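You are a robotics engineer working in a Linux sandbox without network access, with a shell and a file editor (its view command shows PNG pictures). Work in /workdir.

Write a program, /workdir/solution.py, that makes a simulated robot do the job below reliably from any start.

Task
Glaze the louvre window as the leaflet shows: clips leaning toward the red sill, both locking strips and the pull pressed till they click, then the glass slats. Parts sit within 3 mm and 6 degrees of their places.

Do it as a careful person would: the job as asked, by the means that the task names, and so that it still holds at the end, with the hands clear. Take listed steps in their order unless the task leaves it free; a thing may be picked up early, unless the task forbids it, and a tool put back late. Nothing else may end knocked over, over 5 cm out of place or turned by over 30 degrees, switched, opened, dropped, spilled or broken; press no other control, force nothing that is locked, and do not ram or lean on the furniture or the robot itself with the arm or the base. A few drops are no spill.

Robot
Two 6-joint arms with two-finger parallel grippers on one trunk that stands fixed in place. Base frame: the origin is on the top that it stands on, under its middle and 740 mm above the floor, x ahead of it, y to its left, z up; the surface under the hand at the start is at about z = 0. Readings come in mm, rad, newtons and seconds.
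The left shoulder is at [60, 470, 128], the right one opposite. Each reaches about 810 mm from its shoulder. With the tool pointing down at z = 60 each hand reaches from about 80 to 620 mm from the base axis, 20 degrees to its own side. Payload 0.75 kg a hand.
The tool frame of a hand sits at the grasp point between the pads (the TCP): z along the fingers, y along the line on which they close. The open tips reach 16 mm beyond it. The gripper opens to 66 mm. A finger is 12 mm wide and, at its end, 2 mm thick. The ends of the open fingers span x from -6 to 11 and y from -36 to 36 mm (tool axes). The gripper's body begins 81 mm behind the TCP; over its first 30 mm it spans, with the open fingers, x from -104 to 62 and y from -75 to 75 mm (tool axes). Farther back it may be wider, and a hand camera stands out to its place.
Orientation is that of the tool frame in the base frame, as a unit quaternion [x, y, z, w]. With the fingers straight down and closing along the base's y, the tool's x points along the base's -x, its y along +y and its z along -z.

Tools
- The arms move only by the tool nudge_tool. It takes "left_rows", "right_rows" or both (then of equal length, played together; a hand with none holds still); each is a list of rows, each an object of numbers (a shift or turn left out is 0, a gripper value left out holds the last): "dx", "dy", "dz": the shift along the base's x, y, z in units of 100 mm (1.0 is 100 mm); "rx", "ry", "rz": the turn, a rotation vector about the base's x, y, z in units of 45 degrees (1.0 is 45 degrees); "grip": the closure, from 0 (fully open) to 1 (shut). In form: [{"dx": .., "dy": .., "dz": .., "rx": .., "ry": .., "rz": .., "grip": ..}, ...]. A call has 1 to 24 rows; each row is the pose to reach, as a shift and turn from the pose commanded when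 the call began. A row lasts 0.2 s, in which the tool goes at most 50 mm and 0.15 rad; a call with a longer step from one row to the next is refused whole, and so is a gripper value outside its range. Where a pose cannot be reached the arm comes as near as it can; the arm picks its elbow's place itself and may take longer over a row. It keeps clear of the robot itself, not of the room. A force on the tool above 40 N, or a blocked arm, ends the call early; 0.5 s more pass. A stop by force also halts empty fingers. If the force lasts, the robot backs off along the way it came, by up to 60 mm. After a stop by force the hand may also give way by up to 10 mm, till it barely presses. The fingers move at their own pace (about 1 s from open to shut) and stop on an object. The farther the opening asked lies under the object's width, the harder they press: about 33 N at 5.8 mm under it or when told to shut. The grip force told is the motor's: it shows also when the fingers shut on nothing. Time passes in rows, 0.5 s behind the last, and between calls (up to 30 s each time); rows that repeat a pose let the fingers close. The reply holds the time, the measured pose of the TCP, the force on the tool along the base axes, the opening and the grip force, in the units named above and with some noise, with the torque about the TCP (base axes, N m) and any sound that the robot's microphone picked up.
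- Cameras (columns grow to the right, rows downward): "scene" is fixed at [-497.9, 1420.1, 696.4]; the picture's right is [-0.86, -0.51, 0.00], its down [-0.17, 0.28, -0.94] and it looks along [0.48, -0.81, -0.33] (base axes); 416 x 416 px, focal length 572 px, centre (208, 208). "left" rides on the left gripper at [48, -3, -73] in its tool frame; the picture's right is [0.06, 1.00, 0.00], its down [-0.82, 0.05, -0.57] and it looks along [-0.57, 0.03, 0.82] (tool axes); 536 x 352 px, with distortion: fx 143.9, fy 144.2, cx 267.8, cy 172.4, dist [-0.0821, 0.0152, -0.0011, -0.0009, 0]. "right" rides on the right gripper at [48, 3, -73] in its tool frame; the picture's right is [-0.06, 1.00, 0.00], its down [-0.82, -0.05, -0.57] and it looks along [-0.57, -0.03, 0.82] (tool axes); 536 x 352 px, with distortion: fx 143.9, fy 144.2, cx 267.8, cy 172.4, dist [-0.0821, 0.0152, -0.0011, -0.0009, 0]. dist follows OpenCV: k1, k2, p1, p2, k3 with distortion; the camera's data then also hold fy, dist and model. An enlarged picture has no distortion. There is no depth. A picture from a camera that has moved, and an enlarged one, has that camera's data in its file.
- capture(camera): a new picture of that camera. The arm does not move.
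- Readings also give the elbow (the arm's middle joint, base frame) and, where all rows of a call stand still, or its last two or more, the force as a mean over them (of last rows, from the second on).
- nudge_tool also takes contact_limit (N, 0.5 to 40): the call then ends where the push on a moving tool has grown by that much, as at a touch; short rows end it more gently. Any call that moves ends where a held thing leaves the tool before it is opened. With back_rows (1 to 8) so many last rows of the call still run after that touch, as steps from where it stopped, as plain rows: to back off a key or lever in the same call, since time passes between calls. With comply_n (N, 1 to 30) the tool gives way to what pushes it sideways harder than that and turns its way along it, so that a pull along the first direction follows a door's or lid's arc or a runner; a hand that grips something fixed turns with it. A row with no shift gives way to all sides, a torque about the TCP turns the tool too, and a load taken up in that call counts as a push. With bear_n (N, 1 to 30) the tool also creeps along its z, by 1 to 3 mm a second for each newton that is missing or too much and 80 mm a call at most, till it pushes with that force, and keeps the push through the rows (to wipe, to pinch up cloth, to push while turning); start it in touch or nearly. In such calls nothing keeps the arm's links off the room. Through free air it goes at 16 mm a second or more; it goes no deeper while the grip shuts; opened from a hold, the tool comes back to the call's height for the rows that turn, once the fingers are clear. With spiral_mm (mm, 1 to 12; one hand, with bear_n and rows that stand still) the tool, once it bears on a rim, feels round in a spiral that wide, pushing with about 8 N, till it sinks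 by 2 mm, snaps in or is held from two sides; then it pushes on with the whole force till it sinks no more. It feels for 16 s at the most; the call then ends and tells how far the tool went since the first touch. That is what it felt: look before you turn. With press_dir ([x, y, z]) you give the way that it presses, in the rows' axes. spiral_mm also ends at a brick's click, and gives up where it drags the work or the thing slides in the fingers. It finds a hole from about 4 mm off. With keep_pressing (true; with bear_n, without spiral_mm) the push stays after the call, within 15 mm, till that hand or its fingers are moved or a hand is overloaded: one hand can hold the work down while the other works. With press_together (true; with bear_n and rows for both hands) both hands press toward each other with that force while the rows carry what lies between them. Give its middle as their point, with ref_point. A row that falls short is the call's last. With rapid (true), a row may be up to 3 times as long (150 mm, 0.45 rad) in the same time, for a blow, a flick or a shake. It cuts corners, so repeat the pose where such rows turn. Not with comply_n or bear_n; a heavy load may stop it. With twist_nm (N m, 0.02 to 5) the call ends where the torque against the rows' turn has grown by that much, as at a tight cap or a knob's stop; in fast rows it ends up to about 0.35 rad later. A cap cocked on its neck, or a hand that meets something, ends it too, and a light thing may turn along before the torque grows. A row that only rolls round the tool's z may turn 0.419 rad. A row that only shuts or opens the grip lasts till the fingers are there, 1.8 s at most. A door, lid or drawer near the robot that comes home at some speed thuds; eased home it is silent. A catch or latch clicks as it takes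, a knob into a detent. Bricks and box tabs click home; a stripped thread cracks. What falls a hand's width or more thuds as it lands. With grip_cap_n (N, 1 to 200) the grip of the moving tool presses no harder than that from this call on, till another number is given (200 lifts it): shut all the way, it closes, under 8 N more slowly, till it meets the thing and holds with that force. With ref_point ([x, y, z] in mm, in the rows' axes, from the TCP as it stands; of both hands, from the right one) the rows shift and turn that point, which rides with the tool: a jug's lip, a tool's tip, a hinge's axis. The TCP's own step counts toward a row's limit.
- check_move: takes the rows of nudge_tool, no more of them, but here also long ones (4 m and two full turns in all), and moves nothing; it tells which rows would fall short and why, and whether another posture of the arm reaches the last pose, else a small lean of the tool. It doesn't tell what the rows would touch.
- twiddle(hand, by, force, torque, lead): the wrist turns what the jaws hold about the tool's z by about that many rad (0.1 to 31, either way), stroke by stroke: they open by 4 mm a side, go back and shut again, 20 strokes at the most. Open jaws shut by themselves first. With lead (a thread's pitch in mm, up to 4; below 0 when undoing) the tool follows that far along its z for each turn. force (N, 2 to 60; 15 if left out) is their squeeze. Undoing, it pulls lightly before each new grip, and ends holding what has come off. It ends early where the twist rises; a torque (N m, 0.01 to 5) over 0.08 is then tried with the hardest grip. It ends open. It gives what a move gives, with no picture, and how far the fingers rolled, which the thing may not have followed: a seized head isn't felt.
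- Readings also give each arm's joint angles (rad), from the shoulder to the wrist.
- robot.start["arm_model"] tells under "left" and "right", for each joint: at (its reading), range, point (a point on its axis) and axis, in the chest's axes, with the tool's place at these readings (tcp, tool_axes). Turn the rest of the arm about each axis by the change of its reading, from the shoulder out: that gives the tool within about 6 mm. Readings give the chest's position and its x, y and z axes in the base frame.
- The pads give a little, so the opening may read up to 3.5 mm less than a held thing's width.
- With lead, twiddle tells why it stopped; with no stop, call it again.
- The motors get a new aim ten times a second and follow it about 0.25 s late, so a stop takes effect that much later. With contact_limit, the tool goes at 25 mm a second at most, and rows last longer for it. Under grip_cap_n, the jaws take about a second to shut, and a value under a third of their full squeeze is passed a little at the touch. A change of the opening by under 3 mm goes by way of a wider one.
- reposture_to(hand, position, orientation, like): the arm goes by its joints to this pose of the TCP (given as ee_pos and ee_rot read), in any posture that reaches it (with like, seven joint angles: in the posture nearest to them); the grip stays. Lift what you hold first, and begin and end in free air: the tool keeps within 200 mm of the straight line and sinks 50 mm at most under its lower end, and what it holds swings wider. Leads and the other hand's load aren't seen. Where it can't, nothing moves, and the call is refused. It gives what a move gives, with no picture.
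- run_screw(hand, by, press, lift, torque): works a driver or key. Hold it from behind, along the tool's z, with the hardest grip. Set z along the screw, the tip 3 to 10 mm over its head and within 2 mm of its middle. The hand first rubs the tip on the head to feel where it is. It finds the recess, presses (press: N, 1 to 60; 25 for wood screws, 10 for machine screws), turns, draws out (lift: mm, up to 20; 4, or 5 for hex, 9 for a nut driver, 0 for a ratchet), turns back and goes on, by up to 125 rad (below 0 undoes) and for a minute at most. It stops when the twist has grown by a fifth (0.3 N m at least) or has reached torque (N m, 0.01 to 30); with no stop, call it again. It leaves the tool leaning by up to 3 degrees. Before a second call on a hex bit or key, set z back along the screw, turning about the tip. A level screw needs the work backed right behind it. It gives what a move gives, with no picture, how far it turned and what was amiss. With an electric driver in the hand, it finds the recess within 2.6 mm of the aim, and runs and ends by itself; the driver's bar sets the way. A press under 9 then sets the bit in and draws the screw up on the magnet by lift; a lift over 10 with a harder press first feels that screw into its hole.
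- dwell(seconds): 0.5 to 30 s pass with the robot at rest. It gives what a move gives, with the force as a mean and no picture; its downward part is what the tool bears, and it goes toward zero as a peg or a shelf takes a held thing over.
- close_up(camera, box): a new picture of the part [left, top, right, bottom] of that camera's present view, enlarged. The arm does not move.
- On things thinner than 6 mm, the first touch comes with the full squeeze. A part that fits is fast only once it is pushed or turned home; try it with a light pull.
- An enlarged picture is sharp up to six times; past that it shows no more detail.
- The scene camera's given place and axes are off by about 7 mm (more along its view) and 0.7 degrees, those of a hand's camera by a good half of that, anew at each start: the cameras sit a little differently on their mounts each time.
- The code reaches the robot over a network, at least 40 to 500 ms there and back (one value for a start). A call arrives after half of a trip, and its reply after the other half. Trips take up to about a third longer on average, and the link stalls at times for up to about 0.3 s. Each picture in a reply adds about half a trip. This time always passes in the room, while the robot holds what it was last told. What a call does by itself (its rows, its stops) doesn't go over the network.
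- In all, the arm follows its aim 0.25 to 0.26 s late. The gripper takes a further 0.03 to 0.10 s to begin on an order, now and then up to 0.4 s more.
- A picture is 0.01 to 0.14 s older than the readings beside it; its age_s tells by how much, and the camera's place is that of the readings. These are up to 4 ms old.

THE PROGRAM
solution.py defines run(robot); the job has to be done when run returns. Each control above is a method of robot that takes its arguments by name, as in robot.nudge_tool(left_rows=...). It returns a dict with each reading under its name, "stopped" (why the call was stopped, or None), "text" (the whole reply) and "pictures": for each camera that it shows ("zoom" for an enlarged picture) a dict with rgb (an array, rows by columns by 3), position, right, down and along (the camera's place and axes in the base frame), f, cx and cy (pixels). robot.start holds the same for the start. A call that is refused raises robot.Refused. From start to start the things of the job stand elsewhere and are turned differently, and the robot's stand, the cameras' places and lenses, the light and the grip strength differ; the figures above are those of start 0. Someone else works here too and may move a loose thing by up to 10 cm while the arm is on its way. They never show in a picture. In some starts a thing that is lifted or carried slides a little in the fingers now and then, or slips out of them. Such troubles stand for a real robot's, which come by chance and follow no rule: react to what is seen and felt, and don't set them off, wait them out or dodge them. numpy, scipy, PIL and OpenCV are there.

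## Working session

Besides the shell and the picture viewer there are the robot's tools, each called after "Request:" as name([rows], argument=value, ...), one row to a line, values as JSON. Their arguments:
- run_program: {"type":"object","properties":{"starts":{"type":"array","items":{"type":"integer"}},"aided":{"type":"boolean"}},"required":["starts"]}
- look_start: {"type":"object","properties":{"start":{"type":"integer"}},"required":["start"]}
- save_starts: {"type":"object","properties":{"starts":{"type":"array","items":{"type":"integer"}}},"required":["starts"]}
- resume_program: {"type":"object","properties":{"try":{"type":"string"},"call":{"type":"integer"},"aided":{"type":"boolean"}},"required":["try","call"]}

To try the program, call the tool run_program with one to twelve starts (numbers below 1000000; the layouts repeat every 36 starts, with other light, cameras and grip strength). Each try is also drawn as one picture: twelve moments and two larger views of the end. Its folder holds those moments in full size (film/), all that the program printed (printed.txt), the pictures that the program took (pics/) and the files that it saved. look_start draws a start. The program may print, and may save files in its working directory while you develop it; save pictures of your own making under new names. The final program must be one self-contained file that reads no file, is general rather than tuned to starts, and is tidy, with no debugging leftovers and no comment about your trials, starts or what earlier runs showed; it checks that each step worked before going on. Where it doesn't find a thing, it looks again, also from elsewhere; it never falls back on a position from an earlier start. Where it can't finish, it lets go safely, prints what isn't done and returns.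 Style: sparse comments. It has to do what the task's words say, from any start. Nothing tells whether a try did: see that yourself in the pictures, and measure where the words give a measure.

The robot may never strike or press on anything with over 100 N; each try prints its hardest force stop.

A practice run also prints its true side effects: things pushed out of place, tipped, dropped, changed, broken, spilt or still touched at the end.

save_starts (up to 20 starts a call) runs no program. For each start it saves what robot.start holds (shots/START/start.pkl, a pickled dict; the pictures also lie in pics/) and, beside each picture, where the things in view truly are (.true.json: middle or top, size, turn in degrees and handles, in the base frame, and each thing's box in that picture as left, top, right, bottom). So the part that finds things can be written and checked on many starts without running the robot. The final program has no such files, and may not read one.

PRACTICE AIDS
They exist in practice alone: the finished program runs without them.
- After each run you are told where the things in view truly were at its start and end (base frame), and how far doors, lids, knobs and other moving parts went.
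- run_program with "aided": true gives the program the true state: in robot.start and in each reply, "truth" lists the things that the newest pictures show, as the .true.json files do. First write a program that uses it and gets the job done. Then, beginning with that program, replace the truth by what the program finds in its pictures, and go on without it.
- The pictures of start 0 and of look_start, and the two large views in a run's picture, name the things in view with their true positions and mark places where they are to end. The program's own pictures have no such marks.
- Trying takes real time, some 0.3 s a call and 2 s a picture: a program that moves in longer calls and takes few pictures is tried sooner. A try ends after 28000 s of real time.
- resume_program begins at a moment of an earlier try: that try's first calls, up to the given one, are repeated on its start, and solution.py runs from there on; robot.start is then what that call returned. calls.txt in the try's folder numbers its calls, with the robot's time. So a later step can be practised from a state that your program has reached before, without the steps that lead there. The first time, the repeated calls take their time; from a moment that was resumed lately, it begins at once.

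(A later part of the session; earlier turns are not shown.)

```bash
cd /workdir; cat src/a_geo.py src/b_shapes.py src/c_kinds.py
```

```text
"""Glazes the louvre window: six clips, two locking strips, the pull, three slats."""
import re
from copy import copy
from functools import lru_cache
from itertools import product

import cv2
import numpy as np
from scipy.spatial import ConvexHull
from scipy.spatial.transform import Rotation

cv2.setNumThreads(1)
RNG = np.random.default_rng(0)
norm = np.linalg.norm


class Trouble(Exception):
    """A step did not work; it may be tried again."""


# ---------------------------------------------------------------- geometry (mm, rad)

def unit(v):
    v = np.asarray(v, float)
    return v / np.maximum(norm(v, axis=-1, keepdims=True), 1e-12)


def pose(R=np.eye(3), p=(0, 0, 0)):
    R, p = np.asarray(R, float), np.asarray(p, float)
    T = np.zeros(np.broadcast_shapes(R.shape[:-2], p.shape[:-1]) + (4, 4))
    T[..., :3, :3], T[..., :3, 3], T[..., 3, 3] = R, p, 1
    return T


def shift(x=0, y=0, z=0):
    return pose(p=np.stack(np.broadcast_arrays(x, y, z), -1))


def spin(axis, angle):
    T = np.tile(np.eye(4), np.shape(angle) + (1, 1))
    i, j = (axis + 1) % 3, (axis + 2) % 3
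    T[..., i, i] = T[..., j, j] = np.cos(angle)
    T[..., j, i] = np.sin(angle)
    T[..., i, j] = -T[..., j, i]
    return T


def rx(degrees):
    return spin(0, np.radians(degrees))


def ry(degrees):
    return spin(1, np.radians(degrees))


def rz(degrees):
    return spin(2, np.radians(degrees))


def inv(T):
    R = np.swapaxes(T[..., :3, :3], -1, -2)
    return pose(R, -(R @ T[..., :3, 3:])[..., 0])


def apply(T, points):
    points = np.asarray(points, float)
    offset = T[..., :3, 3] if points.ndim == 1 else T[..., None, :3, 3]
    return points @ np.swapaxes(T[..., :3, :3], -1, -2) + offset


def twist(x):
    x = np.array(x, float)
    R = Rotation.from_rotvec(x[..., 3:].reshape(-1, 3)).as_matrix()
    return pose(R.reshape(x.shape[:-1] + (3, 3)), x[..., :3])


def untwist(T):
    w = Rotation.from_matrix(T[..., :3, :3].reshape(-1, 3, 3)).as_rotvec()
    return np.concatenate([T[..., :3, 3], w.reshape(T.shape[:-2] + (3,))], -1)


def adjoint(T, cov):
    """A pose's covariance, restated in the axes that T is given in."""
    R = T[:3, :3]
    A = np.block([[R, np.cross(T[:3, 3], R.T).T], [np.zeros((3, 3)), R]])
    return A @ cov @ A.T


def angle(A, B):
    trace = (A[..., :3, :3] * B[..., :3, :3]).sum((-1, -2))
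    return np.degrees(np.arccos(np.clip((trace - 1) / 2, -1, 1)))


def axes_along(z):
    z = unit(z)
    x = unit(np.cross(np.where(abs(z[..., :1]) < .9, [1, 0, 0], [0, 1, 0]), z))
    return pose(np.stack([x, np.cross(z, x), z], -1))


def spread(mm, degrees):
    """Standard deviations of a pose: three shifts, three turns."""
    return np.r_[np.ones(3) * mm, np.ones(3) * np.radians(degrees)]


DOWN = ry(180)

# ---------------------------------------------------------------- arm kinematics

LINKS = np.array([(0, 0, 0), (0, 0, 0), (59.55, 0, 300), (0, 0, 200), (0, 0, 100), (0, 0, 0)])
AXES = (2, 1, 1, 2, 1, 2)
WRIST_TO_TCP = 199.8
LOWEST = np.array([-2.6, -1.3, .42, -2.95, .2, -2.97])
HIGHEST = np.array([2.6, 1.16, 2.95, 2.95, 2.12, 2.97])
MASSES = ((1, .79, (20, 0, 210)), (2, .32, (0, 0, 105)), (3, .41, (0, 0, 55)),
          (4, .12, (0, 0, 45)), (5, .75, (-12, 0, 110)))


def shoulder(side):
    return np.array([60., 470 * side, 128])


def chain(side, q):
    """Frames of the six joints and of the tool."""
    T, frames = pose(p=shoulder(side)), []
    for k in range(6):
        joint = spin(AXES[k], q[..., k])
        joint[..., :3, 3] = LINKS[k]
        T = T @ joint
        frames.append(T)
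    return np.stack(frames + [T @ shift(z=WRIST_TO_TCP)], -3)


def forward(side, q):
    return chain(side, q)[..., 6, :, :]


def inverse(side, T):
    w = T[..., :3, 3] - WRIST_TO_TCP * T[..., :3, 2] - shoulder(side)
    upper, lower, kink = np.hypot(59.55, 300), 300, np.arctan2(59.55, 300)
    bend = np.arccos(np.clip(((w * w).sum(-1) - upper ** 2 - lower ** 2) / (2 * upper * lower), -1, 1))
    q1 = np.arctan2(w[..., 1], w[..., 0])
    q2 = (np.arctan2(np.hypot(w[..., 0], w[..., 1]), w[..., 2]) - kink
          - np.arctan2(lower * np.sin(bend), upper + lower * np.cos(bend)))
    q3 = bend + kink
    M = np.swapaxes(spin(2, q1) @ spin(1, q2 + q3), -1, -2)[..., :3, :3] @ T[..., :3, :3]
    return np.stack([q1, q2, q3, np.arctan2(M[..., 1, 2], M[..., 0, 2]),
                     np.arccos(np.clip(M[..., 2, 2], -1, 1)), np.arctan2(M[..., 2, 1], -M[..., 2, 0])], -1)


def slack(q):
    """Least distance of a posture from the joint limits."""
    return np.minimum(q - LOWEST, HIGHEST - q).min(-1)


def jacobian(side, q):
    F = chain(side, q)
    axes = np.array([F[k, :3, AXES[k]] for k in range(6)])
    return np.c_[np.cross(axes, F[6, :3, 3] - F[:6, :3, 3]), axes].T


def gravity(side, q, load=0.):
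    """Torque (N m) of the arm's weight and its load about each joint."""
    F, torque = chain(side, q), np.zeros(q.shape)
    for link, mass, centre in MASSES + ((6, load, (0, 0, 35)),):
        at = apply(F[..., link, :, :], centre)
        for k in range(1, min(link, 5) + 1):
            arm, axis = at - F[..., k, :3, 3], F[..., k, :3, AXES[k]]
            torque[..., k] += 9.81e-3 * mass * (arm[..., 0] * axis[..., 1] - arm[..., 1] * axis[..., 0])
    return torque


# ---------------------------------------------------------------- shapes

def box(x, y, z, T=np.eye(4)):
    return apply(T, list(product(x, y, z)))


def lathe(profile, sides=20):
    """Convex body of revolution about z from (radius, height) pairs."""
    a = np.arange(sides) * 2 * np.pi / sides
    return np.concatenate([np.c_[r * np.cos(a), r * np.sin(a), np.full(sides, z)] for r, z in profile])


class Solid:
    """A union of convex pieces; with a step, also sample points along its edges."""

    def __init__(self, pieces, step=None, marks=()):
        self.pieces = [np.asarray(p, float) for p in pieces]
        hulls = [ConvexHull(p) for p in self.pieces]
        faces = [np.unique(h.equations.round(4), axis=0) for h in hulls]
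        self.planes = np.array([np.resize(f, (max(map(len, faces)), 4)) for f in faces])
        self.corners = np.concatenate(self.pieces)
        self.low, self.high = self.corners.min(0), self.corners.max(0)
        self.middle, self.radius = (self.low + self.high) / 2, norm(self.high - self.low) / 2
        if step:
            edges = [(*h.points[np.intersect1d(h.simplices[i], h.simplices[j])], *h.equations[[i, j], :3])
                     for h in hulls for i, row in enumerate(h.neighbors) for j in row
                     if i < j and h.equations[i, :3] @ h.equations[j, :3] < .999]
            samples = self.sample(edges, step)
            at, _, one, two = samples
            dot = (one * two).sum(1, keepdims=True)
            probes = (one + two, one * 1.5 - two * (.5 + dot), two * 1.5 - one * (.5 + dot))
            samples = samples[:, np.all([self.distance(at + .1 * unit(p)) > 0 for p in probes], 0)]
            self.sharp = (samples[2] * samples[3]).sum(1) < .8
            if len(marks):
                samples = np.concatenate([samples, self.sample(marks, step / 3)], 1)
                self.sharp = np.r_[self.sharp, np.ones(samples.shape[1] - len(self.sharp), bool)]
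            self.at, self.tangent, *self.normals = samples

    @staticmethod
    def sample(edges, step):
        rows = []
        for a, b, one, two in edges:
            n = max(1, round(norm(b - a) / step))
            rows += [(a + (b - a) * (k + .5) / n, unit(b - a), one, two) for k in range(n)]
        return np.swapaxes(np.array(rows, float), 0, 1)

    def heights(self, points):
        flat = self.planes.reshape(-1, 4)
        return (flat[:, :3] @ points.T + flat[:, 3:]).reshape(self.planes.shape[:2] + (len(points),))

    def distance(self, points):
        return self.heights(points).max(1).min(0)

    def hides(self, points, eye):
        """Which points are hidden from the eye."""
        ray = eye - points
        t = np.clip(((self.middle - points) * ray).sum(1) / (ray * ray).sum(1), 0, 1)
        near = norm(points + t[:, None] * ray - self.middle, axis=1) < self.radius
        a, b = self.heights(points[near]), self.heights(eye[None])
        t = a / (a - b + 1e-12)
        enter, leave = np.where(a > 0, t, 0).max(1), np.where(b > 0, t, 1).min(1)
        near[near] = ((enter < leave) & ~((a > 0) & (b > 0)).any(1)).any(0)
        return near


def joined(bodies):
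    """One solid made of several (solid, pose) pairs, without the edges at which they meet."""
    whole, samples, sharp = Solid([apply(T, piece) for solid, T in bodies for piece in solid.pieces]), [], []
    for solid, T in bodies:
        at, keep = apply(T, solid.at), np.ones(len(solid.at), bool)
        for other, place in bodies:
            keep &= (place is T) | (other.distance(apply(inv(place), at)) > 1.2)
        samples.append(np.r_[[at], np.array([solid.tangent, *solid.normals]) @ T[:3, :3].T][:, keep])
        sharp.append(solid.sharp[keep])
    whole.at, whole.tangent, *whole.normals = np.concatenate(samples, 1)
    whole.sharp = np.concatenate(sharp)
    return whole


def outline(points, z):
    up = np.array([0, 0, 1.])
    points = [np.array([*p, z], float) for p in points]
    return [(a, b, up, up) for a, b in zip(points, points[1:])]


FRAME_TOP = 40
SLOT_Y = (-54, 21, 96)
STRIP_X, STRIP_Y, PEG_Y = 134.4, 6, 120
PULL_HOLE = (0, -123.4)


def make_frame():
    pieces = [box((-156, 156), (-146, -134), (0, 40)), box((-120, 120), (-134, -112), (0, 40)),
              box((-120, 120), (124, 146), (0, 40))]
    circle = np.c_[np.cos(np.arange(13) * np.pi / 6), np.sin(np.arange(13) * np.pi / 6)]
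    slot = np.array([(120, -3.2), (126, -3.2), (126, -7.15), (134.3, -7.15), (134.3, 7.15), (126, 7.15),
                     (126, 3.2), (120, 3.2)])
    marks = outline(4.1 * circle + PULL_HOLE, FRAME_TOP)
    for s in (-1, 1):
        pieces.append(box((120 * s, 147.7 * s), (-134, 146), (0, 40)))
        inward = np.array([-s, 0, 0.])
        for y in SLOT_Y:
            lines = outline(slot * (s, 1) + (0, y), FRAME_TOP)
            marks += lines[:2] + lines[5:] if (s, y) == (1, SLOT_Y[1]) else lines  # one slot shows only its neck
            marks += [(*box([120 * s], [y + side], (22, 40)), inward, inward) for side in (-3.2, 3.2)]
        for y in (-PEG_Y, PEG_Y):
            marks += outline(3.2 * circle + (s * STRIP_X, STRIP_Y + y), FRAME_TOP)
    return Solid(pieces, 4, marks)


def make_clip(s):
    """Origin: foot of the channel, on the back of its web; s = 1 has the groove toward +x."""
    lean = rx(30)
    pieces = [box((0, 2.6), (-7, 7), (0, 64), lean), box((0, 15), (-7, 7), (0, 4), lean),
              box((-5.7, 1.8), (-11, -5), (-2, 18)),
              np.r_[box((-13.8, -5.7), (-14.95, -1.05), (-2.7, 18)), box((-12.6, -6.9), (-13.7, -2.3), (-4,))]]
    for side in (-1, 1):
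        pieces.append(np.r_[box((0, 15), (3 * side, 7 * side), (0, 64), lean),
                            box((0, 15), (5.8 * side, 7 * side), (72,), lean)])
    return Solid([p * (s, 1, 1) for p in pieces], 1.5)


FRAME = make_frame()
FRAME_FACE = Solid([p * (1, 1, .01) + (0, 0, .99 * FRAME_TOP) for p in FRAME.pieces[1:]], 4)
TRAY = Solid([box((-100, 100), (-65, 65), (0, 4))]
             + [box((x - 13, x + 13), (39 * s, 55 * s), (4, 24)) for x in (-70, 0, 70) for s in (-1, 1)], 4)
STRIP_RACK = Solid([box((85 * s, 95 * s), (-45, 45), (0, 14)) for s in (-1, 1)] + [box((-85, 85), (-5, 5), (0, 4))], 3)
PULL_RACK = Solid([box((-20, 20), (-20, 20), (0, 12))], 3)
SLAT_RACK = Solid([box((70 * s, 94 * s), (-87, 87), (0, 36)) for s in (-1, 1)] + [box((-70, 70), (-5, 5), (0, 4))], 4)
BOARD = Solid([box((-210, 210), (0, 4), (0, 297), shift(z=8) @ rx(-30))], 6)
LEAFLET = Solid([np.r_[BOARD.corners, box((-210, 210), (0, 194), (0,))]])


@lru_cache
def hand_solid(width):
    """What the hand hides from a camera, in the tool's frame."""
    finger = [(x, y, z) for x, z, ys in ((-2, 16.5, (-.2, 2)), (9, 16.5, (-.2, 2)), (20, -33, (4, 21)),
                                         (23, -53, (5, 24)), (-27, -53, (6, 24))) for y in ys]
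    knuckle = [(x, y, z) for y in (5.5, 26)
               for x, z in ((20, -34), (28, -44), (31, -50), (31, -57), (27, -62), (-27, -62), (-27, -50))]
    carriage = [(x, y, z) for x in (-22, 22) for y, z in ((7, -60), (28, -60), (7, -82), (44, -82))]
    pieces = [(np.array(p) + (0, width / 2, 0)) * (1, s, 1) for p in (finger, knuckle, carriage) for s in (-1, 1)]
    return Solid(pieces + [box((-32, 26), (-75, 75), (-150, -81)), box((-106, -32), (-23, 23), (-135, -90))])


def hand_balls(width):
    """Balls (x, y, z, radius) that fill the hand."""
    balls = []
    for z in (14, 9, 3, -5, -15, -28, -45, -65):
        back = 16 - z
        inner, outer = .094 * back, min(1.5 + .39 * back, 26)
        r = max(2, .6 * (outer - inner))
        for x in np.linspace(max(-1.5 - .355 * back, -26) + r, 8.4 + (.21 if z > -40 else .3) * back - r, 3):
            balls += [(x, s * (width + inner + outer) / 2, z, r) for s in (-1, 1)]
    balls += [(x, y, -99, 19) for x in (-14, 10) for y in (-58, -29, 0, 29, 58)]
    balls += [(-85, -10, -112, 26), (-85, 10, -112, 26), (-48, 0, -125, 22), (0, -24, -135, 34), (0, 24, -135, 34)]
    return np.array(balls + [(0, 0, -175, 36), (53, 0, -81, 20)])


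def clearance(centres, radii, bodies, floor=-2):
    """Least gap between each set of balls and the table or the given (solid, pose) pairs."""
    points = centres.reshape(-1, 3)
    radii = np.broadcast_to(radii, centres.shape[:-1]).ravel()
    gaps = points[:, 2] - radii - floor
    for solid, T in bodies:
        corners = apply(T, solid.corners)
        near = np.flatnonzero(points[:, 2] - radii < corners[:, 2].max() + 30)
        for k in (0, 1):
            at, reach = points[near, k], radii[near] + 30
            near = near[(at > corners[:, k].min() - reach) & (at < corners[:, k].max() + reach)]
        if len(near):
            gaps[near] = np.minimum(gaps[near], solid.distance(apply(inv(T), points[near])) - radii[near])
    return np.minimum(gaps.reshape(centres.shape[:-1]).min(-1), 30)


def ball_gap(a, ra, b, rb):
    squares = (a * a).sum(-1)[..., :, None] + (b * b).sum(-1)[..., None, :] - 2 * a @ np.swapaxes(b, -1, -2)
    return (np.sqrt(np.maximum(squares, 0)) - ra[:, None] - rb).min((-1, -2))


FOOT = Solid([lathe(((118, 0), (120, 90), (96, 150), (50, 185)), 16), box((-220, 0), (-70, 70), (0, 90))])
POLE = Solid([lathe(((55, 0), (55, 90)), 8), box((-150, 40), (-35, 35), (0, 900))])
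FIXTURES = [(FOOT, shift(60, 470)), (FOOT, shift(60, -470)), (POLE, shift())]
BASE = Solid([lathe(((108, 0), (108, 10)), 16), lathe(((78, 10), (78, 130)), 12), box((-220, 0), (-70, 70), (0, 80))])
STANDS = [(BASE, shift(60, 470)), (BASE, shift(60, -470)), (POLE, shift())]
SPHERE = lathe(((.5, -.87), (1, 0), (.5, .87)), 8)


# ---------------------------------------------------------------- the parts

PAD = np.array([3.45, 0, 11])


def pinches(closing, centres, width, cost=0., angles=range(0, 360, 15), depth=0):
    """Rows (pose of the part in the tool's frame, width, cost) for pinches along one axis of closing."""
    return [(shift(*PAD) @ shift(z=-depth) @ rz(flip) @ ry(a) @ inv(closing) @ shift(*-np.array(centre, float)), width, cost)
            for centre in centres for a in angles for flip in (0, 180)]


class Kind:
    """A sort of part: its shape, its symmetries, the ways to hold it, and the tips that enter first.

    A bar-like part has a spine: its axes, its half length and its cross section. seat is how it
    settles in its place.
    """

    def __init__(self, name, solid, mass, grips, turns, tips, travel, spine=None, seat=np.eye(4)):
        self.name, self.solid, self.mass, self.turns = name, solid, mass, np.array(turns)
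        self.tips, self.travel, self.long = np.array(tips, float), travel, len(tips) > 1
        self.spine, self.seat = spine, seat
        cloud = RNG.uniform(solid.low, solid.high, (12000, 3))
        cloud = cloud[solid.distance(cloud) < 0]
        self.centre = cloud.mean(0)
        centres = [cloud[0]]
        gaps = norm(cloud - cloud[0], axis=1)
        while gaps.max() > 7 and len(centres) < 45:
            centres.append(cloud[gaps.argmax()])
            gaps = np.minimum(gaps, norm(cloud - centres[-1], axis=1))
        self.balls = np.c_[centres, np.full(len(centres), gaps.max() * .6)]
        self.grips, self.widths, self.costs = self.usable(*map(np.array, zip(*grips)))
        self.views = unit(RNG.normal(size=(300, 3)))
        self.patches, self.areas = [], []
        for axes in axes_along(self.views):
            cells = np.round(cloud @ axes[:3, :2] / (solid.radius / 20)) @ [1, 1000]
            filled = np.sort(np.unique(cells, return_index=True)[1])
            self.patches.append(cloud[np.resize(RNG.permutation(filled), 130)])
            self.areas.append(len(filled))
        self.patches, self.areas = np.float32(self.patches), np.array(self.areas) / np.mean(self.areas)

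    def usable(self, grips, widths, costs):
        """Those of the grips in which the open hand is clear of the part."""
        keep = np.zeros(len(grips), bool)
        for width in np.unique(widths):
            balls, k = hand_balls(width + 8), widths == width
            keep[k] = clearance(apply(inv(grips[k]), balls[:, :3]), balls[:, 3], [(self.solid, np.eye(4))], -999) > 1
        return grips[keep], widths[keep], costs[keep]

    def rough_grips(self, T, n=9000):
        """Random pinches from above across the spine of a part at T, not square to its faces."""
        axes, half, section = self.spine
        roll, along, shallow = RNG.uniform(0, 2 * np.pi, n), RNG.uniform(-1, 1, n), RNG.uniform(0, 3, n)
        grips = (shift(*PAD) @ shift(z=shallow) @ ry(RNG.uniform(0, 360, n)) @ spin(2, roll)
                 @ shift(z=half * along) @ inv(axes))
        widths = np.round(abs(np.c_[np.sin(roll), np.cos(roll)]) @ section)
        costs = (widths - min(section)) / 8 + shallow / 6 + along ** 2 / 2 + 2 * abs(grips[:, 2, :3] @ axes[:3, 2]) ** 4
        k = (T @ inv(grips))[:, 2, 2] < -.5
        return self.usable(grips[k], widths[k], costs[k])

    def apart(self, A, B):
        """How far (mm) the part's corners lie apart in two poses, symmetries aside."""
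        corners = box(*zip(self.solid.low, self.solid.high))
        return norm(apply(A @ self.turns, corners) - apply(B, corners), axis=-1).max(-1).min()

    def doubt(self, mm, degrees):
        return spread(mm, degrees) * (1, 1, 1, 1, 1, 1 if len(self.turns) < 9 else 1e-3)


def clip_kind(colour, s):
    along = [apply(rx(30), (7.5 * s, 0, height)) for height in (14, 26, 38, 48, 58)]
    grips = (pinches(rx(30) @ rz(90), along[2:4], 15, angles=range(0, 360, 10))
             + pinches(rx(30) @ rz(90), along[2:4], 15, 1, depth=-3.5) + pinches(rx(30), along[2:4], 14, 1.5, depth=-3.5)
             + pinches(rx(30) @ rz(90), [along[1], along[4]], 15, .5) + pinches(rx(30), along, 14, .8))
    return Kind(colour + ' clip', make_clip(s), .01, grips, [np.eye(4)], [(-8 * s, -8, -4)], 22,
                (rx(30) @ shift(7.5 * s, 0, 36), 30, (15, 14)), shift(0, .5, .3) @ rx(2) @ ry(1.2 * s) @ rz(-.7 * s))


def strip_kind():
    pegs = [lathe(((2, -8), (3, -6), (3, 1)), 12) + (0, y, 0) for y in (-PEG_Y, PEG_Y)]
    grips = pinches(rx(90), [(0, y, 6) for y in (0, 24)], 12, .5, (75, 90, 105, 255, 270, 285), 3)
    for y in range(0, 57, 7):
        grips += pinches(rz(90), [(0, y, 6)], 21, (y / 50) ** 2, range(0, 360, 10 if y else 15), -2)
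    return Kind('strip', Solid([box((-10.2, 10.2), (-137.7, 137.7), (.3, 11.7))] + pegs, 2.5), .1, grips,
                rz([0, 180]), [(0, y, -8) for y in (-PEG_Y, PEG_Y)], 8,
                (shift(z=6) @ rx(90), 45, (20.4, 11.4)))


def pull_kind():
    profile = (((2.4, -9), (3.9, -7), (3.9, 1)), ((9, 0), (9, 3), (6, 6)), ((6, 6), (13, 13), (13, 22), (9, 26)))
    grips = (pinches(np.eye(4), [(0, 0, 17.5)], 26, angles=range(0, 181, 15))
             + pinches(np.eye(4), [(0, 0, -4)], 7.8, 1.5, range(0, 46, 15)))
    return Kind('pull', Solid([lathe(part, 32) for part in profile], 1.5), .06, grips,
                rz(np.arange(0, 360, 15)), [(0, 0, -9)], 9)


def slat_kind():
    grips = [grip for x in (0, 12, 24) for grip in pinches(np.eye(4), [(x, 0, 27)], 5, x / 12, range(130, 231, 10))]
    return Kind('slat', Solid([box((-116, 116), (-2.5, 2.5), (-45, 45))], 3), .26, grips,
                [np.eye(4), rx(180), ry(180), rz(180)], [(x, 0, -45) for x in (-116, 116)], 68)


WHITE, BLACK = clip_kind('white', 1), clip_kind('black', -1)
STRIP, PULL, SLAT = strip_kind(), pull_kind(), slat_kind()

# Where each part ends, in the frame's axes, in the leaflet's order.
PLACES = ([(kind, shift(119.7 * s, y + 8, 22)) for kind, s in ((WHITE, -1), (BLACK, 1)) for y in SLOT_Y]
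          + [(STRIP, shift(STRIP_X * s, STRIP_Y, FRAME_TOP)) for s in (-1, 1)]
          + [(PULL, shift(*PULL_HOLE, FRAME_TOP))]
          + [(SLAT, shift(0, y + 8.5, 22.3) @ rx(32.2) @ shift(z=49)) for y in SLOT_Y[::-1]])
```

```bash
cd /workdir; cat src/d_vision.py src/dz_find.py
```

```text
# ---------------------------------------------------------------- pictures

def ramp(value, zero, one):
    return np.clip((value - zero) / (one - zero), 0, 1)


# Colour classes, from lightness, blueness and greenness as logarithms relative to the table.
TINTS = {
    'top': lambda light, blue, green: ramp(blue, .35, .48) * ramp(green, .05, .02) * ramp(light, -.35, -.1),
    'red': lambda light, blue, green: ramp(green, -.1, -.2),
    'grey': lambda light, blue, green: ramp(blue, .12, .36) * ramp(green, .09, .05),
    'white': lambda light, blue, green: ramp(blue, .12, .32) * ramp(green, .09, .05) * ramp(light, -.25, .15),
    'paper': lambda light, blue, green: ramp(blue, .12, .3) * ramp(light, 1, .7),
    'wood': lambda light, blue, green: ramp(abs(blue), .14, .08),
    'pull': lambda light, blue, green: ramp(green - .3 * blue, .13, .22) * ramp(blue, 0, -.15),
    'slat': lambda light, blue, green: ramp(blue, .15, .3) * ramp(light + 10 * green, .5, .9),
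    'strip': lambda light, blue, green: ramp(blue - 2 * green, 0, .16) * ramp(blue, .34, .22) * ramp(green, -.14, -.08),
    'tan': lambda light, blue, green: ramp(3 * green - blue, .06, .18) * ramp(blue, -.5, -.35) * ramp(light, -.4, .1),
    'dark': lambda light, blue, green: ramp(light, .6, -1.2),
}


def lookup(image, uv, outside=0):
    flat = uv.reshape(-1, 2).astype(np.float32)
    grid = np.resize(flat, (len(flat) // 1000 + 1, 1000, 2))
    found = cv2.remap(image, grid, None, cv2.INTER_LINEAR, borderValue=(outside,) * 4)
    return found.reshape((-1,) + image.shape[2:])[:len(flat)].reshape(uv.shape[:-1] + image.shape[2:])


class Shot:
    """An enlarged picture of a hand's camera, with the joint values at that moment."""

    def __init__(self, arm, picture, q):
        self.arm, self.q, self.width = arm, q, arm.width
        self.rgb, self.f = picture['rgb'], float(picture['f'])
        self.centre = np.array([picture['cx'], picture['cy']]) - .5
        self.size = np.array(self.rgb.shape[1::-1])
        self.other = arm.other.q, arm.other.width
        self.cache = {}
        self.place()

    def place(self):
        self.camera = self.arm.tool(self.q) @ self.arm.mount
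        self.cache.clear()

    def pixels(self, seen):
        return np.clip(self.centre + self.f * seen[..., :2] / np.maximum(seen[..., 2:], 1e-3), -2e4, 2e4)

    def project(self, points):
        return self.pixels(apply(inv(self.camera), points))

    def rays(self, uv):
        uv = (np.asarray(uv, float) - self.centre) / self.f
        return unit(np.concatenate([uv, np.ones_like(uv[..., :1])], -1)) @ self.camera[:3, :3].T

    def on_plane(self, uv, z):
        rays = self.rays(uv)
        return self.camera[:3, 3] + rays * (z - self.camera[2, 3]) / np.minimum(rays[..., 2:], -1e-3)

    def silhouette(self, bodies, grow=0):
        mask = np.zeros(self.size[::-1], np.uint8)
        for solid, T in bodies:
            T = inv(self.camera) @ T
            for piece in solid.pieces:
                seen = apply(T, piece)
                front, back = seen[seen[:, 2] > 10], seen[seen[:, 2] <= 10]
                if len(front):
                    cuts = front + (back[:, None] - front) * ((front[:, 2] - 10) / (front[:, 2] - back[:, None, 2]))[..., None]
                    uv = self.pixels(np.r_[front, cuts.reshape(-1, 3)])
                    cv2.fillConvexPoly(mask, cv2.convexHull(np.int32(uv * 8)), 1, shift=3)
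        return cv2.dilate(mask, np.ones((2 * grow + 1,) * 2, np.uint8)) > 0

    def free(self):
        """1 where the camera's own hand is not in the way."""
        if 'free' not in self.cache:
            hand = hand_solid(round(self.width)), self.camera @ inv(self.arm.mount)
            self.cache['free'] = np.float32(~self.silhouette([hand], 2))
        return self.cache['free']

    def other_hand(self):
        return hand_solid(round(self.other[1])), self.arm.other.tool(self.other[0])

    def robot(self):
        """Where the arms, their feet and the camera's pole show."""
        if 'robot' not in self.cache:
            mask = np.uint8(self.silhouette([self.other_hand()] + STANDS, 2))
            for arm, q, last in ((self.arm, self.q, 9), (self.arm.other, self.other[0], None)):
                centres, radii = arm.balls(q)
                for centre, radius in zip(apply(inv(self.camera), centres[:last]), radii):
                    if centre[2] > radius:
                        uv = self.pixels(centre + radius * SPHERE)
                        cv2.fillConvexPoly(mask, cv2.convexHull(np.int32(uv)), 1)
            self.cache['robot'] = mask > 0
        return self.cache['robot']

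    def smooth(self):
        if 'smooth' not in self.cache:
            self.cache['smooth'] = cv2.GaussianBlur(np.float32(self.rgb), (0, 0), .8)
        return self.cache['smooth']

    def tint(self, name):
        if name not in self.cache:
            r, g, b = cv2.split(np.log(self.smooth() + 3) - np.float32(np.log(self.arm.table + 3)))
            self.cache[name] = np.uint8(255 * TINTS[name](g, b - r, g - (r + b) / 2))
        return self.cache[name] / np.float32(255)


def table_colour(shots):
    pixels = np.concatenate([shot.smooth()[:200:3, ::3].reshape(-1, 3) for shot in shots]) + 3
    tone = np.log(pixels)
    chroma = np.c_[tone[:, 0] - tone[:, 2], 3 * tone[:, 1] - 1.5 * (tone[:, 0] + tone[:, 2])]
    keep = (abs(chroma[:, 0] - .42) < .22) & (abs(pixels[:, 1] - 95) < 60)
    for reach in (.15, .1, .07):
        middle = np.median(chroma[keep], 0)
        keep = (norm(chroma - middle, axis=1) < reach) & (abs(pixels[:, 1] - 95) < 60)
    red, green = middle[0] / 2, middle[1] / 3
    return np.median(pixels[keep, 1]) * np.exp([red - green, 0, -red - green]) - 3


# ---------------------------------------------------------------- fitting shapes to edges

def edge_samples(solid, T, shot, camera, bodies, outer):
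    """Edge points of the solid that the shot shows, their pixels and the edge normals there."""
    eye = apply(inv(T), camera[:3, 3])
    facing = [((eye - solid.at) * n).sum(1) > 0 for n in solid.normals]
    rim = facing[0] != facing[1]
    k = np.flatnonzero(rim if outer else rim | (facing[0] & solid.sharp))
    view = inv(camera) @ T
    seen = apply(view, solid.at[k])
    uv, outward = shot.pixels(seen), unit(solid.normals[0] + solid.normals[1])[k]
    along = unit(shot.pixels(apply(view, solid.at[k] + .1 * solid.tangent[k])) - uv)
    normal = along[:, ::-1] * (1, -1)
    normal *= np.where(((shot.pixels(apply(view, solid.at[k] + .1 * outward)) - uv) * normal).sum(1) < 0, -1, 1)[:, None]
    keep = np.flatnonzero((lookup(shot.free(), uv) > .99) & (seen[:, 2] > 15))
    keep = keep[~solid.hides(solid.at[k[keep]] + .25 * outward[keep], eye)]
    cell = np.c_[uv[keep] // 4, np.arctan2(*normal[keep].T) // 1.6 + 4] @ [1e4, 10, 1]
    keep = keep[np.unique(cell, return_index=True)[1]]
    if outer:
        beyond = solid.at[k[keep]] + 1.5 * outward[keep]
        keep = keep[~solid.hides(beyond + 400 * unit(beyond - eye), eye)]
    for other, at in bodies + [shot.other_hand()]:
        keep = keep[~other.hides(apply(inv(at) @ T, solid.at[k[keep]] + .3 * outward[keep]), apply(inv(at), camera[:3, 3]))]
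    return seen[keep], uv[keep], normal[keep]


def edge_peaks(shot, uv, normal, span, tint):
    """Offsets along each normal of the strongest edges, and their strengths."""
    step = max(.5, span / 20)
    offsets = np.arange(-span - 3 * step, span + 3.1 * step, step)
    line = uv[:, None] + offsets[:, None] * normal[:, None]
    side = (normal[:, ::-1] * (1, -1))[:, None] * max(1.3, step)
    image = shot.tint(tint) if tint else shot.smooth()
    profile = (lookup(image, line - side) + lookup(image, line) + lookup(image, line + side)) / 3
    drop = profile[:, :-4] + profile[:, 1:-3] - profile[:, 3:-1] - profile[:, 4:]
    if tint:
        strength = drop / 1.2
    else:
        strength = norm(drop, axis=2) / (profile[:, 2:-2].mean(2) + 30) * 1.4
    free = lookup(shot.free(), line) > .99
    a, b, c = strength[:, :-2], strength[:, 1:-1], strength[:, 2:]
    peak = np.where((b >= a) & (b > c) & free[:, :-6] & free[:, 6:], b, 0).clip(0)
    place = offsets[3:-3] + step * .5 * (a - c) / np.minimum(a - 2 * b + c, -1e-6)
    best = np.argsort(-peak, 1)[:, :4]
    peak = np.take_along_axis(peak, best, 1)
    return np.where(peak > 0, np.take_along_axis(place, best, 1), 0), peak ** 2 / (peak ** 2 + .3 ** 2)


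def fit(solid, T, shots, prior, pivot=None, loose=None, tint=None, bodies=(), starts=40):
    """Fit a solid's pose to the edges in the shots.

    prior holds the deviations (or the covariance) of the pose in the axes of pivot; loose those of
    the cameras. Returns the pose, the share of its edges that were found, and its covariance.
    """
    pivot = T @ shift(*solid.middle) if pivot is None else pivot
    n = 6 + (0 if loose is None else 6 * len(shots))
    cov = np.diag(np.resize(np.ones(6) if loose is None else loose, n) ** 2)
    cov[:6, :6] = np.diag(prior ** 2) if prior.ndim == 1 else prior
    stiff, root, x, scale = np.linalg.inv(cov), np.linalg.cholesky(cov), np.zeros(n), 1.
    coarse, fine = bool(tint), 0
    while fine < 2:
        moved = pivot @ twist(x[:6])
        rows = []
        for i, shot in enumerate(shots):
            camera = shot.camera if loose is None else shot.camera @ twist(x[6 + 6 * i:][:6])
            seen, uv, normal = edge_samples(solid, moved @ inv(pivot) @ T, shot, camera, list(bodies), coarse)
            slope = np.c_[normal, -(normal * seen[:, :2]).sum(1) / seen[:, 2]] * shot.f / seen[:, 2:]
            view = inv(moved) @ camera
            J, local = np.zeros((len(uv), n)), slope @ view[:3, :3].T
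            J[:, :6] = np.c_[slope @ (camera[:3, :3].T @ pivot[:3, :3]), np.cross(apply(view, seen), local)]
            if loose is not None:
                J[:, 6 + 6 * i:12 + 6 * i] = -np.c_[slope, np.cross(seen, slope)]
            rows.append((shot, uv, normal, J))
        J = np.concatenate([row[3] for row in rows])
        if len(J) < 12:
            return T, 0., cov[:6, :6]
        reach = 2.5 * scale * np.percentile(norm(J @ root, axis=1), 80)
        span = float(np.clip(reach, 3, 60))
        peaks = [edge_peaks(shot, uv, normal, span, tint if coarse else None) for shot, uv, normal, _ in rows if len(uv)]
        place, strength = (np.concatenate(p).astype(np.float32) for p in zip(*peaks))
        k = slice(None, None, 1 + len(J) // 300 if span > 3 else 1)
        J, place, strength = J[k], place[k], strength[k]
        steps = RNG.normal(size=(starts if span > 3 else 1, n)) @ root.T * scale * span / max(reach, 3)
        steps[0] = 0
        products = (J[:, :, None] * J[:, None]).reshape(len(J), -1)
        for sigma in np.geomspace(span / 3.5, max(.55, span / 14), 7):
            miss = place - np.float32(steps @ J.T)[..., None]
            vote = strength * np.exp(np.maximum(miss * miss * np.float32(-.5 / sigma ** 2), -30))
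            total = vote.sum(2)
            weight = .3 / (total + .3) / sigma ** 2
            info = ((total * weight) @ products).reshape(-1, n, n) + stiff
            score = .3 * np.log(total + .3).sum(1) - .5 * ((x + steps) @ stiff * (x + steps)).sum(1)
            pull = ((vote * miss).sum(2) * weight) @ J - (x + steps) @ stiff
            steps = steps + np.linalg.solve(info, pull[..., None])[..., 0]
        best = score.argmax()
        x = x + steps[best]
        fine += span == 3 and not coarse
        scale *= .35
        coarse = coarse and span > 16
    miss = place - (J @ steps[best])[:, None]
    quality = ((abs(miss) < 1) & (strength > .12)).any(1).mean()
    return pivot @ twist(x[:6]) @ inv(pivot) @ T, quality, np.linalg.inv((info[best] - stiff) / 4 + stiff)[:6, :6]


# ---------------------------------------------------------------- maps of the table

class Chart:
    """A level grid over the table, filled from shots wherever no known body is in the way."""

    def __init__(self, shots, cell, bodies=(), robot=True):
        self.shots, self.cell, self.levels = shots, cell, {}
        self.xy = np.stack(np.meshgrid(np.arange(-60., 780, cell), np.arange(-700., 660, cell)), -1)
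        self.masks = [np.uint8(shot.free() * ~shot.silhouette(bodies, 2) * ~(shot.robot() & robot)) for shot in shots]

    def of(self, tint, z):
        """A colour class at this height; steep views count most."""
        if z not in self.levels:
            points = np.float32(np.dstack([self.xy, np.full(self.xy.shape[:2], z)]))
            self.levels = {z: []}
            for shot, mask in zip(self.shots, self.masks):
                uv = np.float32(shot.project(points.reshape(-1, 3)).reshape(self.xy.shape))
                steep = np.float32(unit(shot.camera[:3, 3] - points)[..., 2])
                self.levels[z].append((uv, lookup(mask, uv) * steep ** 4 * (steep > .42)))
        total = sum(lookup(shot.tint(tint), uv) * weight for shot, (uv, weight) in zip(self.shots, self.levels[z]))
        return total / (sum(weight for _, weight in self.levels[z]) + 1e-3)

    def match(self, layers, reach, yaws, allowed=1):
        """Best score and pose for (image, pattern) layers; a pattern is a function of x and y."""
        n = int(reach / self.cell)
        x, y = np.meshgrid(*[np.arange(-n, n + 1) * self.cell] * 2)
        results = []
        for a in np.radians(yaws):
            u, v = x * np.cos(a) + y * np.sin(a), y * np.cos(a) - x * np.sin(a)
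            scores = allowed * sum(cv2.filter2D(np.float32(image), -1, np.float32(pattern(u, v)),
                                                borderType=cv2.BORDER_CONSTANT) for image, pattern in layers)
            results.append((scores.max(), shift(*self.xy.reshape(-1, 2)[scores.argmax()]) @ spin(2, a)))
        return max(results, key=lambda result: result[0])

    def spot(self, image, solid, allowed, ring=12):
        """Best score and pose for the solid's plan, filled in the image and with nothing round it."""
        def pattern(x, y):
            gap = np.min([np.maximum(abs(x - (a + A) / 2) - (A - a) / 2, abs(y - (b + B) / 2) - (B - b) / 2)
                          for (a, b, _), (A, B, _) in ((piece.min(0), piece.max(0)) for piece in solid.pieces)], 0)
            return share(gap < 0) - share(abs(gap - 3 - ring / 2) < ring / 2)

        return self.match([(image, pattern)], solid.radius + ring + 6, np.arange(0, 180, 400 / solid.radius), allowed)

    def within(self, reach, point):
        return norm(self.xy - point[:2], axis=2) < reach

    def table(self, margin):
        """1 within the table's outline, less a margin."""
        wood = cv2.morphologyEx(np.uint8(self.of('wood', 0) > .5), cv2.MORPH_OPEN, np.ones((7, 7), np.uint8))
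        inside = np.zeros_like(wood)
        if wood.any():
            cv2.fillConvexPoly(inside, cv2.convexHull(cv2.findNonZero(wood)), 1)
        return cv2.erode(inside, np.ones((2 * int(margin / self.cell) + 1,) * 2, np.uint8))


def share(mask):
    return mask / max(mask.sum(), 1)


def spot_frame(shots, yaws=np.arange(0, 360, 6)):
    """Score and rough pose of the frame, from its grey top and its red sill."""
    def top(x, y):
        edge = np.maximum(abs(x) - 134, abs(y - 6) - 129)
        return share(abs(edge) < 13) - .5 * share(abs(edge - 38) < 10) - .5 * share(abs(edge + 45) < 20)

    def sill(x, y):
        return .8 * share((abs(x) < 150) & (abs(y + 142) < 10))

    chart = Chart(shots, 6)
    return chart.match([(cv2.GaussianBlur(chart.of(tint, FRAME_TOP), (0, 0), 1), pattern)
                        for tint, pattern in (('top', top), ('red', sill))], 250, yaws)


def find_mount(arm, shots):
    """Where the camera truly sits, from the outline of the open fingers."""
    tip = [(x, y, 16) for x in (-1.5, 8.4) for y in (0, .8)]
    cuts = [[(x, y, z) for x in (-1.5 - .351 * (16 - z), 8.4 + .212 * (16 - z))
             for y in (.094 * (16 - z), .8 + .402 * (16 - z))] for z in (-18, -40)]
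    pieces = [(np.array(p) + (0, shots[0].width / 2, 0)) * (1, s, 1) for p in (tip + cuts[0], cuts[0] + cuts[1])
              for s in (-1, 1)]
    fingers = Solid(pieces, 1.5)
    near = fingers.at[:, 2] > -17
    fingers.at, fingers.tangent, fingers.sharp = fingers.at[near], fingers.tangent[near], np.zeros(near.sum(), bool)
    fingers.normals = [n[near] for n in fingers.normals]
    mean = copy(shots[0])
    mean.rgb = np.exp(np.mean([np.log(shot.rgb + 20.) for shot in shots], 0)) - 20
    mean.camera = shift(z=-2000) @ arm.given_mount
    mean.cache = {'free': np.ones(mean.size[::-1], np.float32)}
    T, quality, _ = fit(fingers, shift(z=-2000), [mean], spread((5, 4, 6), .15), mean.camera, tint='dark', starts=200)
    return inv(T) @ mean.camera, quality


# ---------------------------------------------------------------- finding things

GOOD_FIT = .62
LOW_THINGS = (TRAY, STRIP_RACK, PULL_RACK, SLAT_RACK)


def tall(bodies):
    return [body for body in bodies if body[0] not in LOW_THINGS]


def best_shots(shots, solid, T, bodies, count):
    """The shots that show most of a solid from nearest by."""
    points, scores = apply(T, solid.at[::1 + len(solid.at) // 60]), []
    for shot in shots:
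        eye, seen = shot.camera[:3, 3], lookup(shot.free(), shot.project(points))
        for other, at in tall(bodies) + STANDS + [shot.other_hand()]:
            seen *= ~other.hides(apply(inv(at), points), apply(inv(at), eye))
        scores.append(seen.mean() ** 2 * unit(eye - points.mean(0))[2] / norm(eye - points.mean(0)))
    return [shots[k] for k in np.argsort(scores)[::-1][:count] if scores[k] >= .2 * max(scores)]


def spot_leaflet(shots, bodies):
    def band(z):
        def pattern(x, y):
            y = y - .577 * (z - 8)
            inside = (abs(x) < 200) & (abs(y - 25) < 20)
            return (share(inside) - .5 * share((abs(abs(x) - 240) < 20) & (abs(y - 25) < 20))
                    - (z < 20) * share((abs(x) < 200) & (abs(y + 20) < 15)))
        return chart.of('paper', z), pattern

    chart = Chart(shots, 6, bodies)
    score, T = chart.match([band(8), band(120)], 290, np.arange(-165, -14, 3))
    views = best_shots(shots, BOARD, T, bodies, 5)
    return score, fit(BOARD, T, views, spread((8, 8, .1), (.1, .1, 2)), T, spread(1.5, .3), 'paper', bodies)[0]


def spot_holder(solid, shots, bodies):
    """Score and pose of the tray or of a rack."""
    chart = Chart(shots, 3, bodies)
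    allowed = chart.table(20) * ~np.any([chart.within(other.radius * .8, T[:, 3]) for other, T in bodies
                                         if other in LOW_THINGS + (FRAME,)], 0)
    score, T = chart.spot(chart.of('tan', 4 if solid is TRAY else solid.high[2]), solid, allowed)
    doubt = spread((3, 3, .1), (.1, .1, 250 / solid.radius))
    return score, fit(solid, T, best_shots(shots, solid, T, bodies, 3), doubt, T, spread(1.5, .3), bodies=bodies)[0]


def spot_part(kind, shots, bodies, near):
    """Score and rough pose of the likeliest part of this kind that the bodies do not account for."""
    chart = Chart(shots, 3, tall(bodies), kind is not SLAT)
    allowed = chart.table(12 + kind.solid.radius / 4)
    if near is not None:
        allowed = allowed * chart.within(220, near)
    if kind is SLAT:
        score, T = chart.spot(np.min([chart.of('slat', z) for z in (45, 68, 90)], 0), kind.solid, allowed, 24)
        return score, T @ shift(z=51)
    if kind is STRIP:
        score, T = chart.spot(chart.of('strip', 21), kind.solid, allowed)
        return score, T @ shift(z=9)
    image = chart.of('pull' if kind is PULL else 'grey', 14) * allowed
    if kind is not PULL:
        pale = cv2.GaussianBlur(chart.of('white', 14), (0, 0), 4) / (cv2.GaussianBlur(image, (0, 0), 4) + 1e-3)
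        image = image * ((pale > .3) == (kind is WHITE))
    scores = cv2.GaussianBlur(np.float32(image), (0, 0), kind.solid.radius / 3 / chart.cell)
    return scores.max(), shift(*chart.xy.reshape(-1, 2)[scores.argmax()], 13) @ shift(*-kind.centre)


def cover_search(kind, shots, centre, bodies):
    """Some poses near a centre in which the part's silhouette covers its colour, each with its score."""
    maps = []
    for shot in shots:
        image = 2 * shot.tint('pull' if kind is PULL else 'grey') - 1
        others = shot.silhouette(tall(bodies), 1) | shot.robot()
        maps.append(np.where(others, np.minimum(image, 0) / 2, image) * shot.free())
    middle = shift(*kind.centre)

    def cover(T, blur):
        total = 0
        for shot, image in zip(shots, maps):
            view = np.float32(inv(shot.camera) @ T)
            k = (unit(apply(inv(view @ middle), np.zeros(3))) @ kind.views.T).argmax(-1)
            sigma = blur * shot.f / max(np.median(view[..., 2, 3]), 50)
            found = lookup(cv2.GaussianBlur(image, (0, 0), sigma), shot.pixels(apply(view, kind.patches[k])))
            total = total + found.mean(-1) * kind.areas[k]
        return total / len(shots)

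    turns = Rotation.from_quat(RNG.normal(size=(4000, 4))).as_matrix()
    T = pose(turns, centre + RNG.normal(size=(4000, 3)) * 4) @ inv(middle)
    T = T[np.argsort(-cover(T, 3))[:60]]
    for scale in np.geomspace(1, .15, 12):
        steps = RNG.normal(size=(len(T), 16, 6)) * spread(4, 9) * scale * RNG.random((len(T), 16, 1))
        steps[:, 0] = 0
        tries = T[:, None] @ middle @ twist(steps) @ inv(middle)
        scores = cover(tries, .5 + 2 * scale)
        T, scores = tries[np.arange(len(T)), scores.argmax(1)], scores.max(1)
    chosen = []
    for k in np.argsort(-scores):
        if len(chosen) < 5 and scores[k] > scores.max() - .25 and all(kind.apart(T[k], other) > 9 for other, _ in chosen):
            chosen.append((T[k], scores[k]))
    return chosen


def seek(kind, shots, rough, bodies):
    """Pose of a part that lies about here, in whatever way, and the share of its edges that were found."""
    doubt = kind.doubt(2, 4)
    if kind is SLAT:
        guesses, doubt = [(rough, 0)], spread((6, 3, 2), (1.5, .7, 2))
    elif kind is STRIP:
        level = shift(*rough[:2, 3]) @ spin(2, np.arctan2(-rough[0, 1], rough[1, 1]))
        guesses = [(level @ shift(z=z) @ ry(roll) @ shift(z=-6), bonus)
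                   for z, roll, bonus in ((20, 0, .04), (14, 0, .04), (6, 180, 0), (10, 90, -.06), (10, -90, -.06))]
        doubt = spread((2.5, 6, 2), (2, 1.5, 1.5))
    else:
        guesses = cover_search(kind, shots, apply(rough, kind.centre), bodies)
    results = []
    for guess, bonus in guesses:
        T, quality, _ = fit(kind.solid, guess, shots, doubt, loose=spread(1.2, .25), bodies=bodies)
        sunk = max(0, -apply(T, kind.solid.corners)[:, 2].min() - 3)
        results.append((quality + bonus / 2 - .02 * sunk, T, quality))
    return max(results, key=lambda result: result[0])[1:]


def find_part(kind, shots, bodies, near=None):
    """Pose of one more part of this kind, or None."""
    best, tried = (.45, None), []
    for _ in range(3):
        score, rough = spot_part(kind, shots, bodies + tried, near)
        if score < .15:
            break
        T, quality = seek(kind, best_shots(shots, kind.solid, rough, bodies, 3), rough, bodies)
        LOG('   find', kind.name, '%.2f %.2f' % (score, quality), apply(T, kind.solid.middle).round())
        best = max(best, (quality, T), key=lambda found: found[0])
        if quality > GOOD_FIT:
            break
        tried.append((Solid([box(*zip(kind.solid.low - 8, kind.solid.high + 8))]), rough))
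    return best[1]
```

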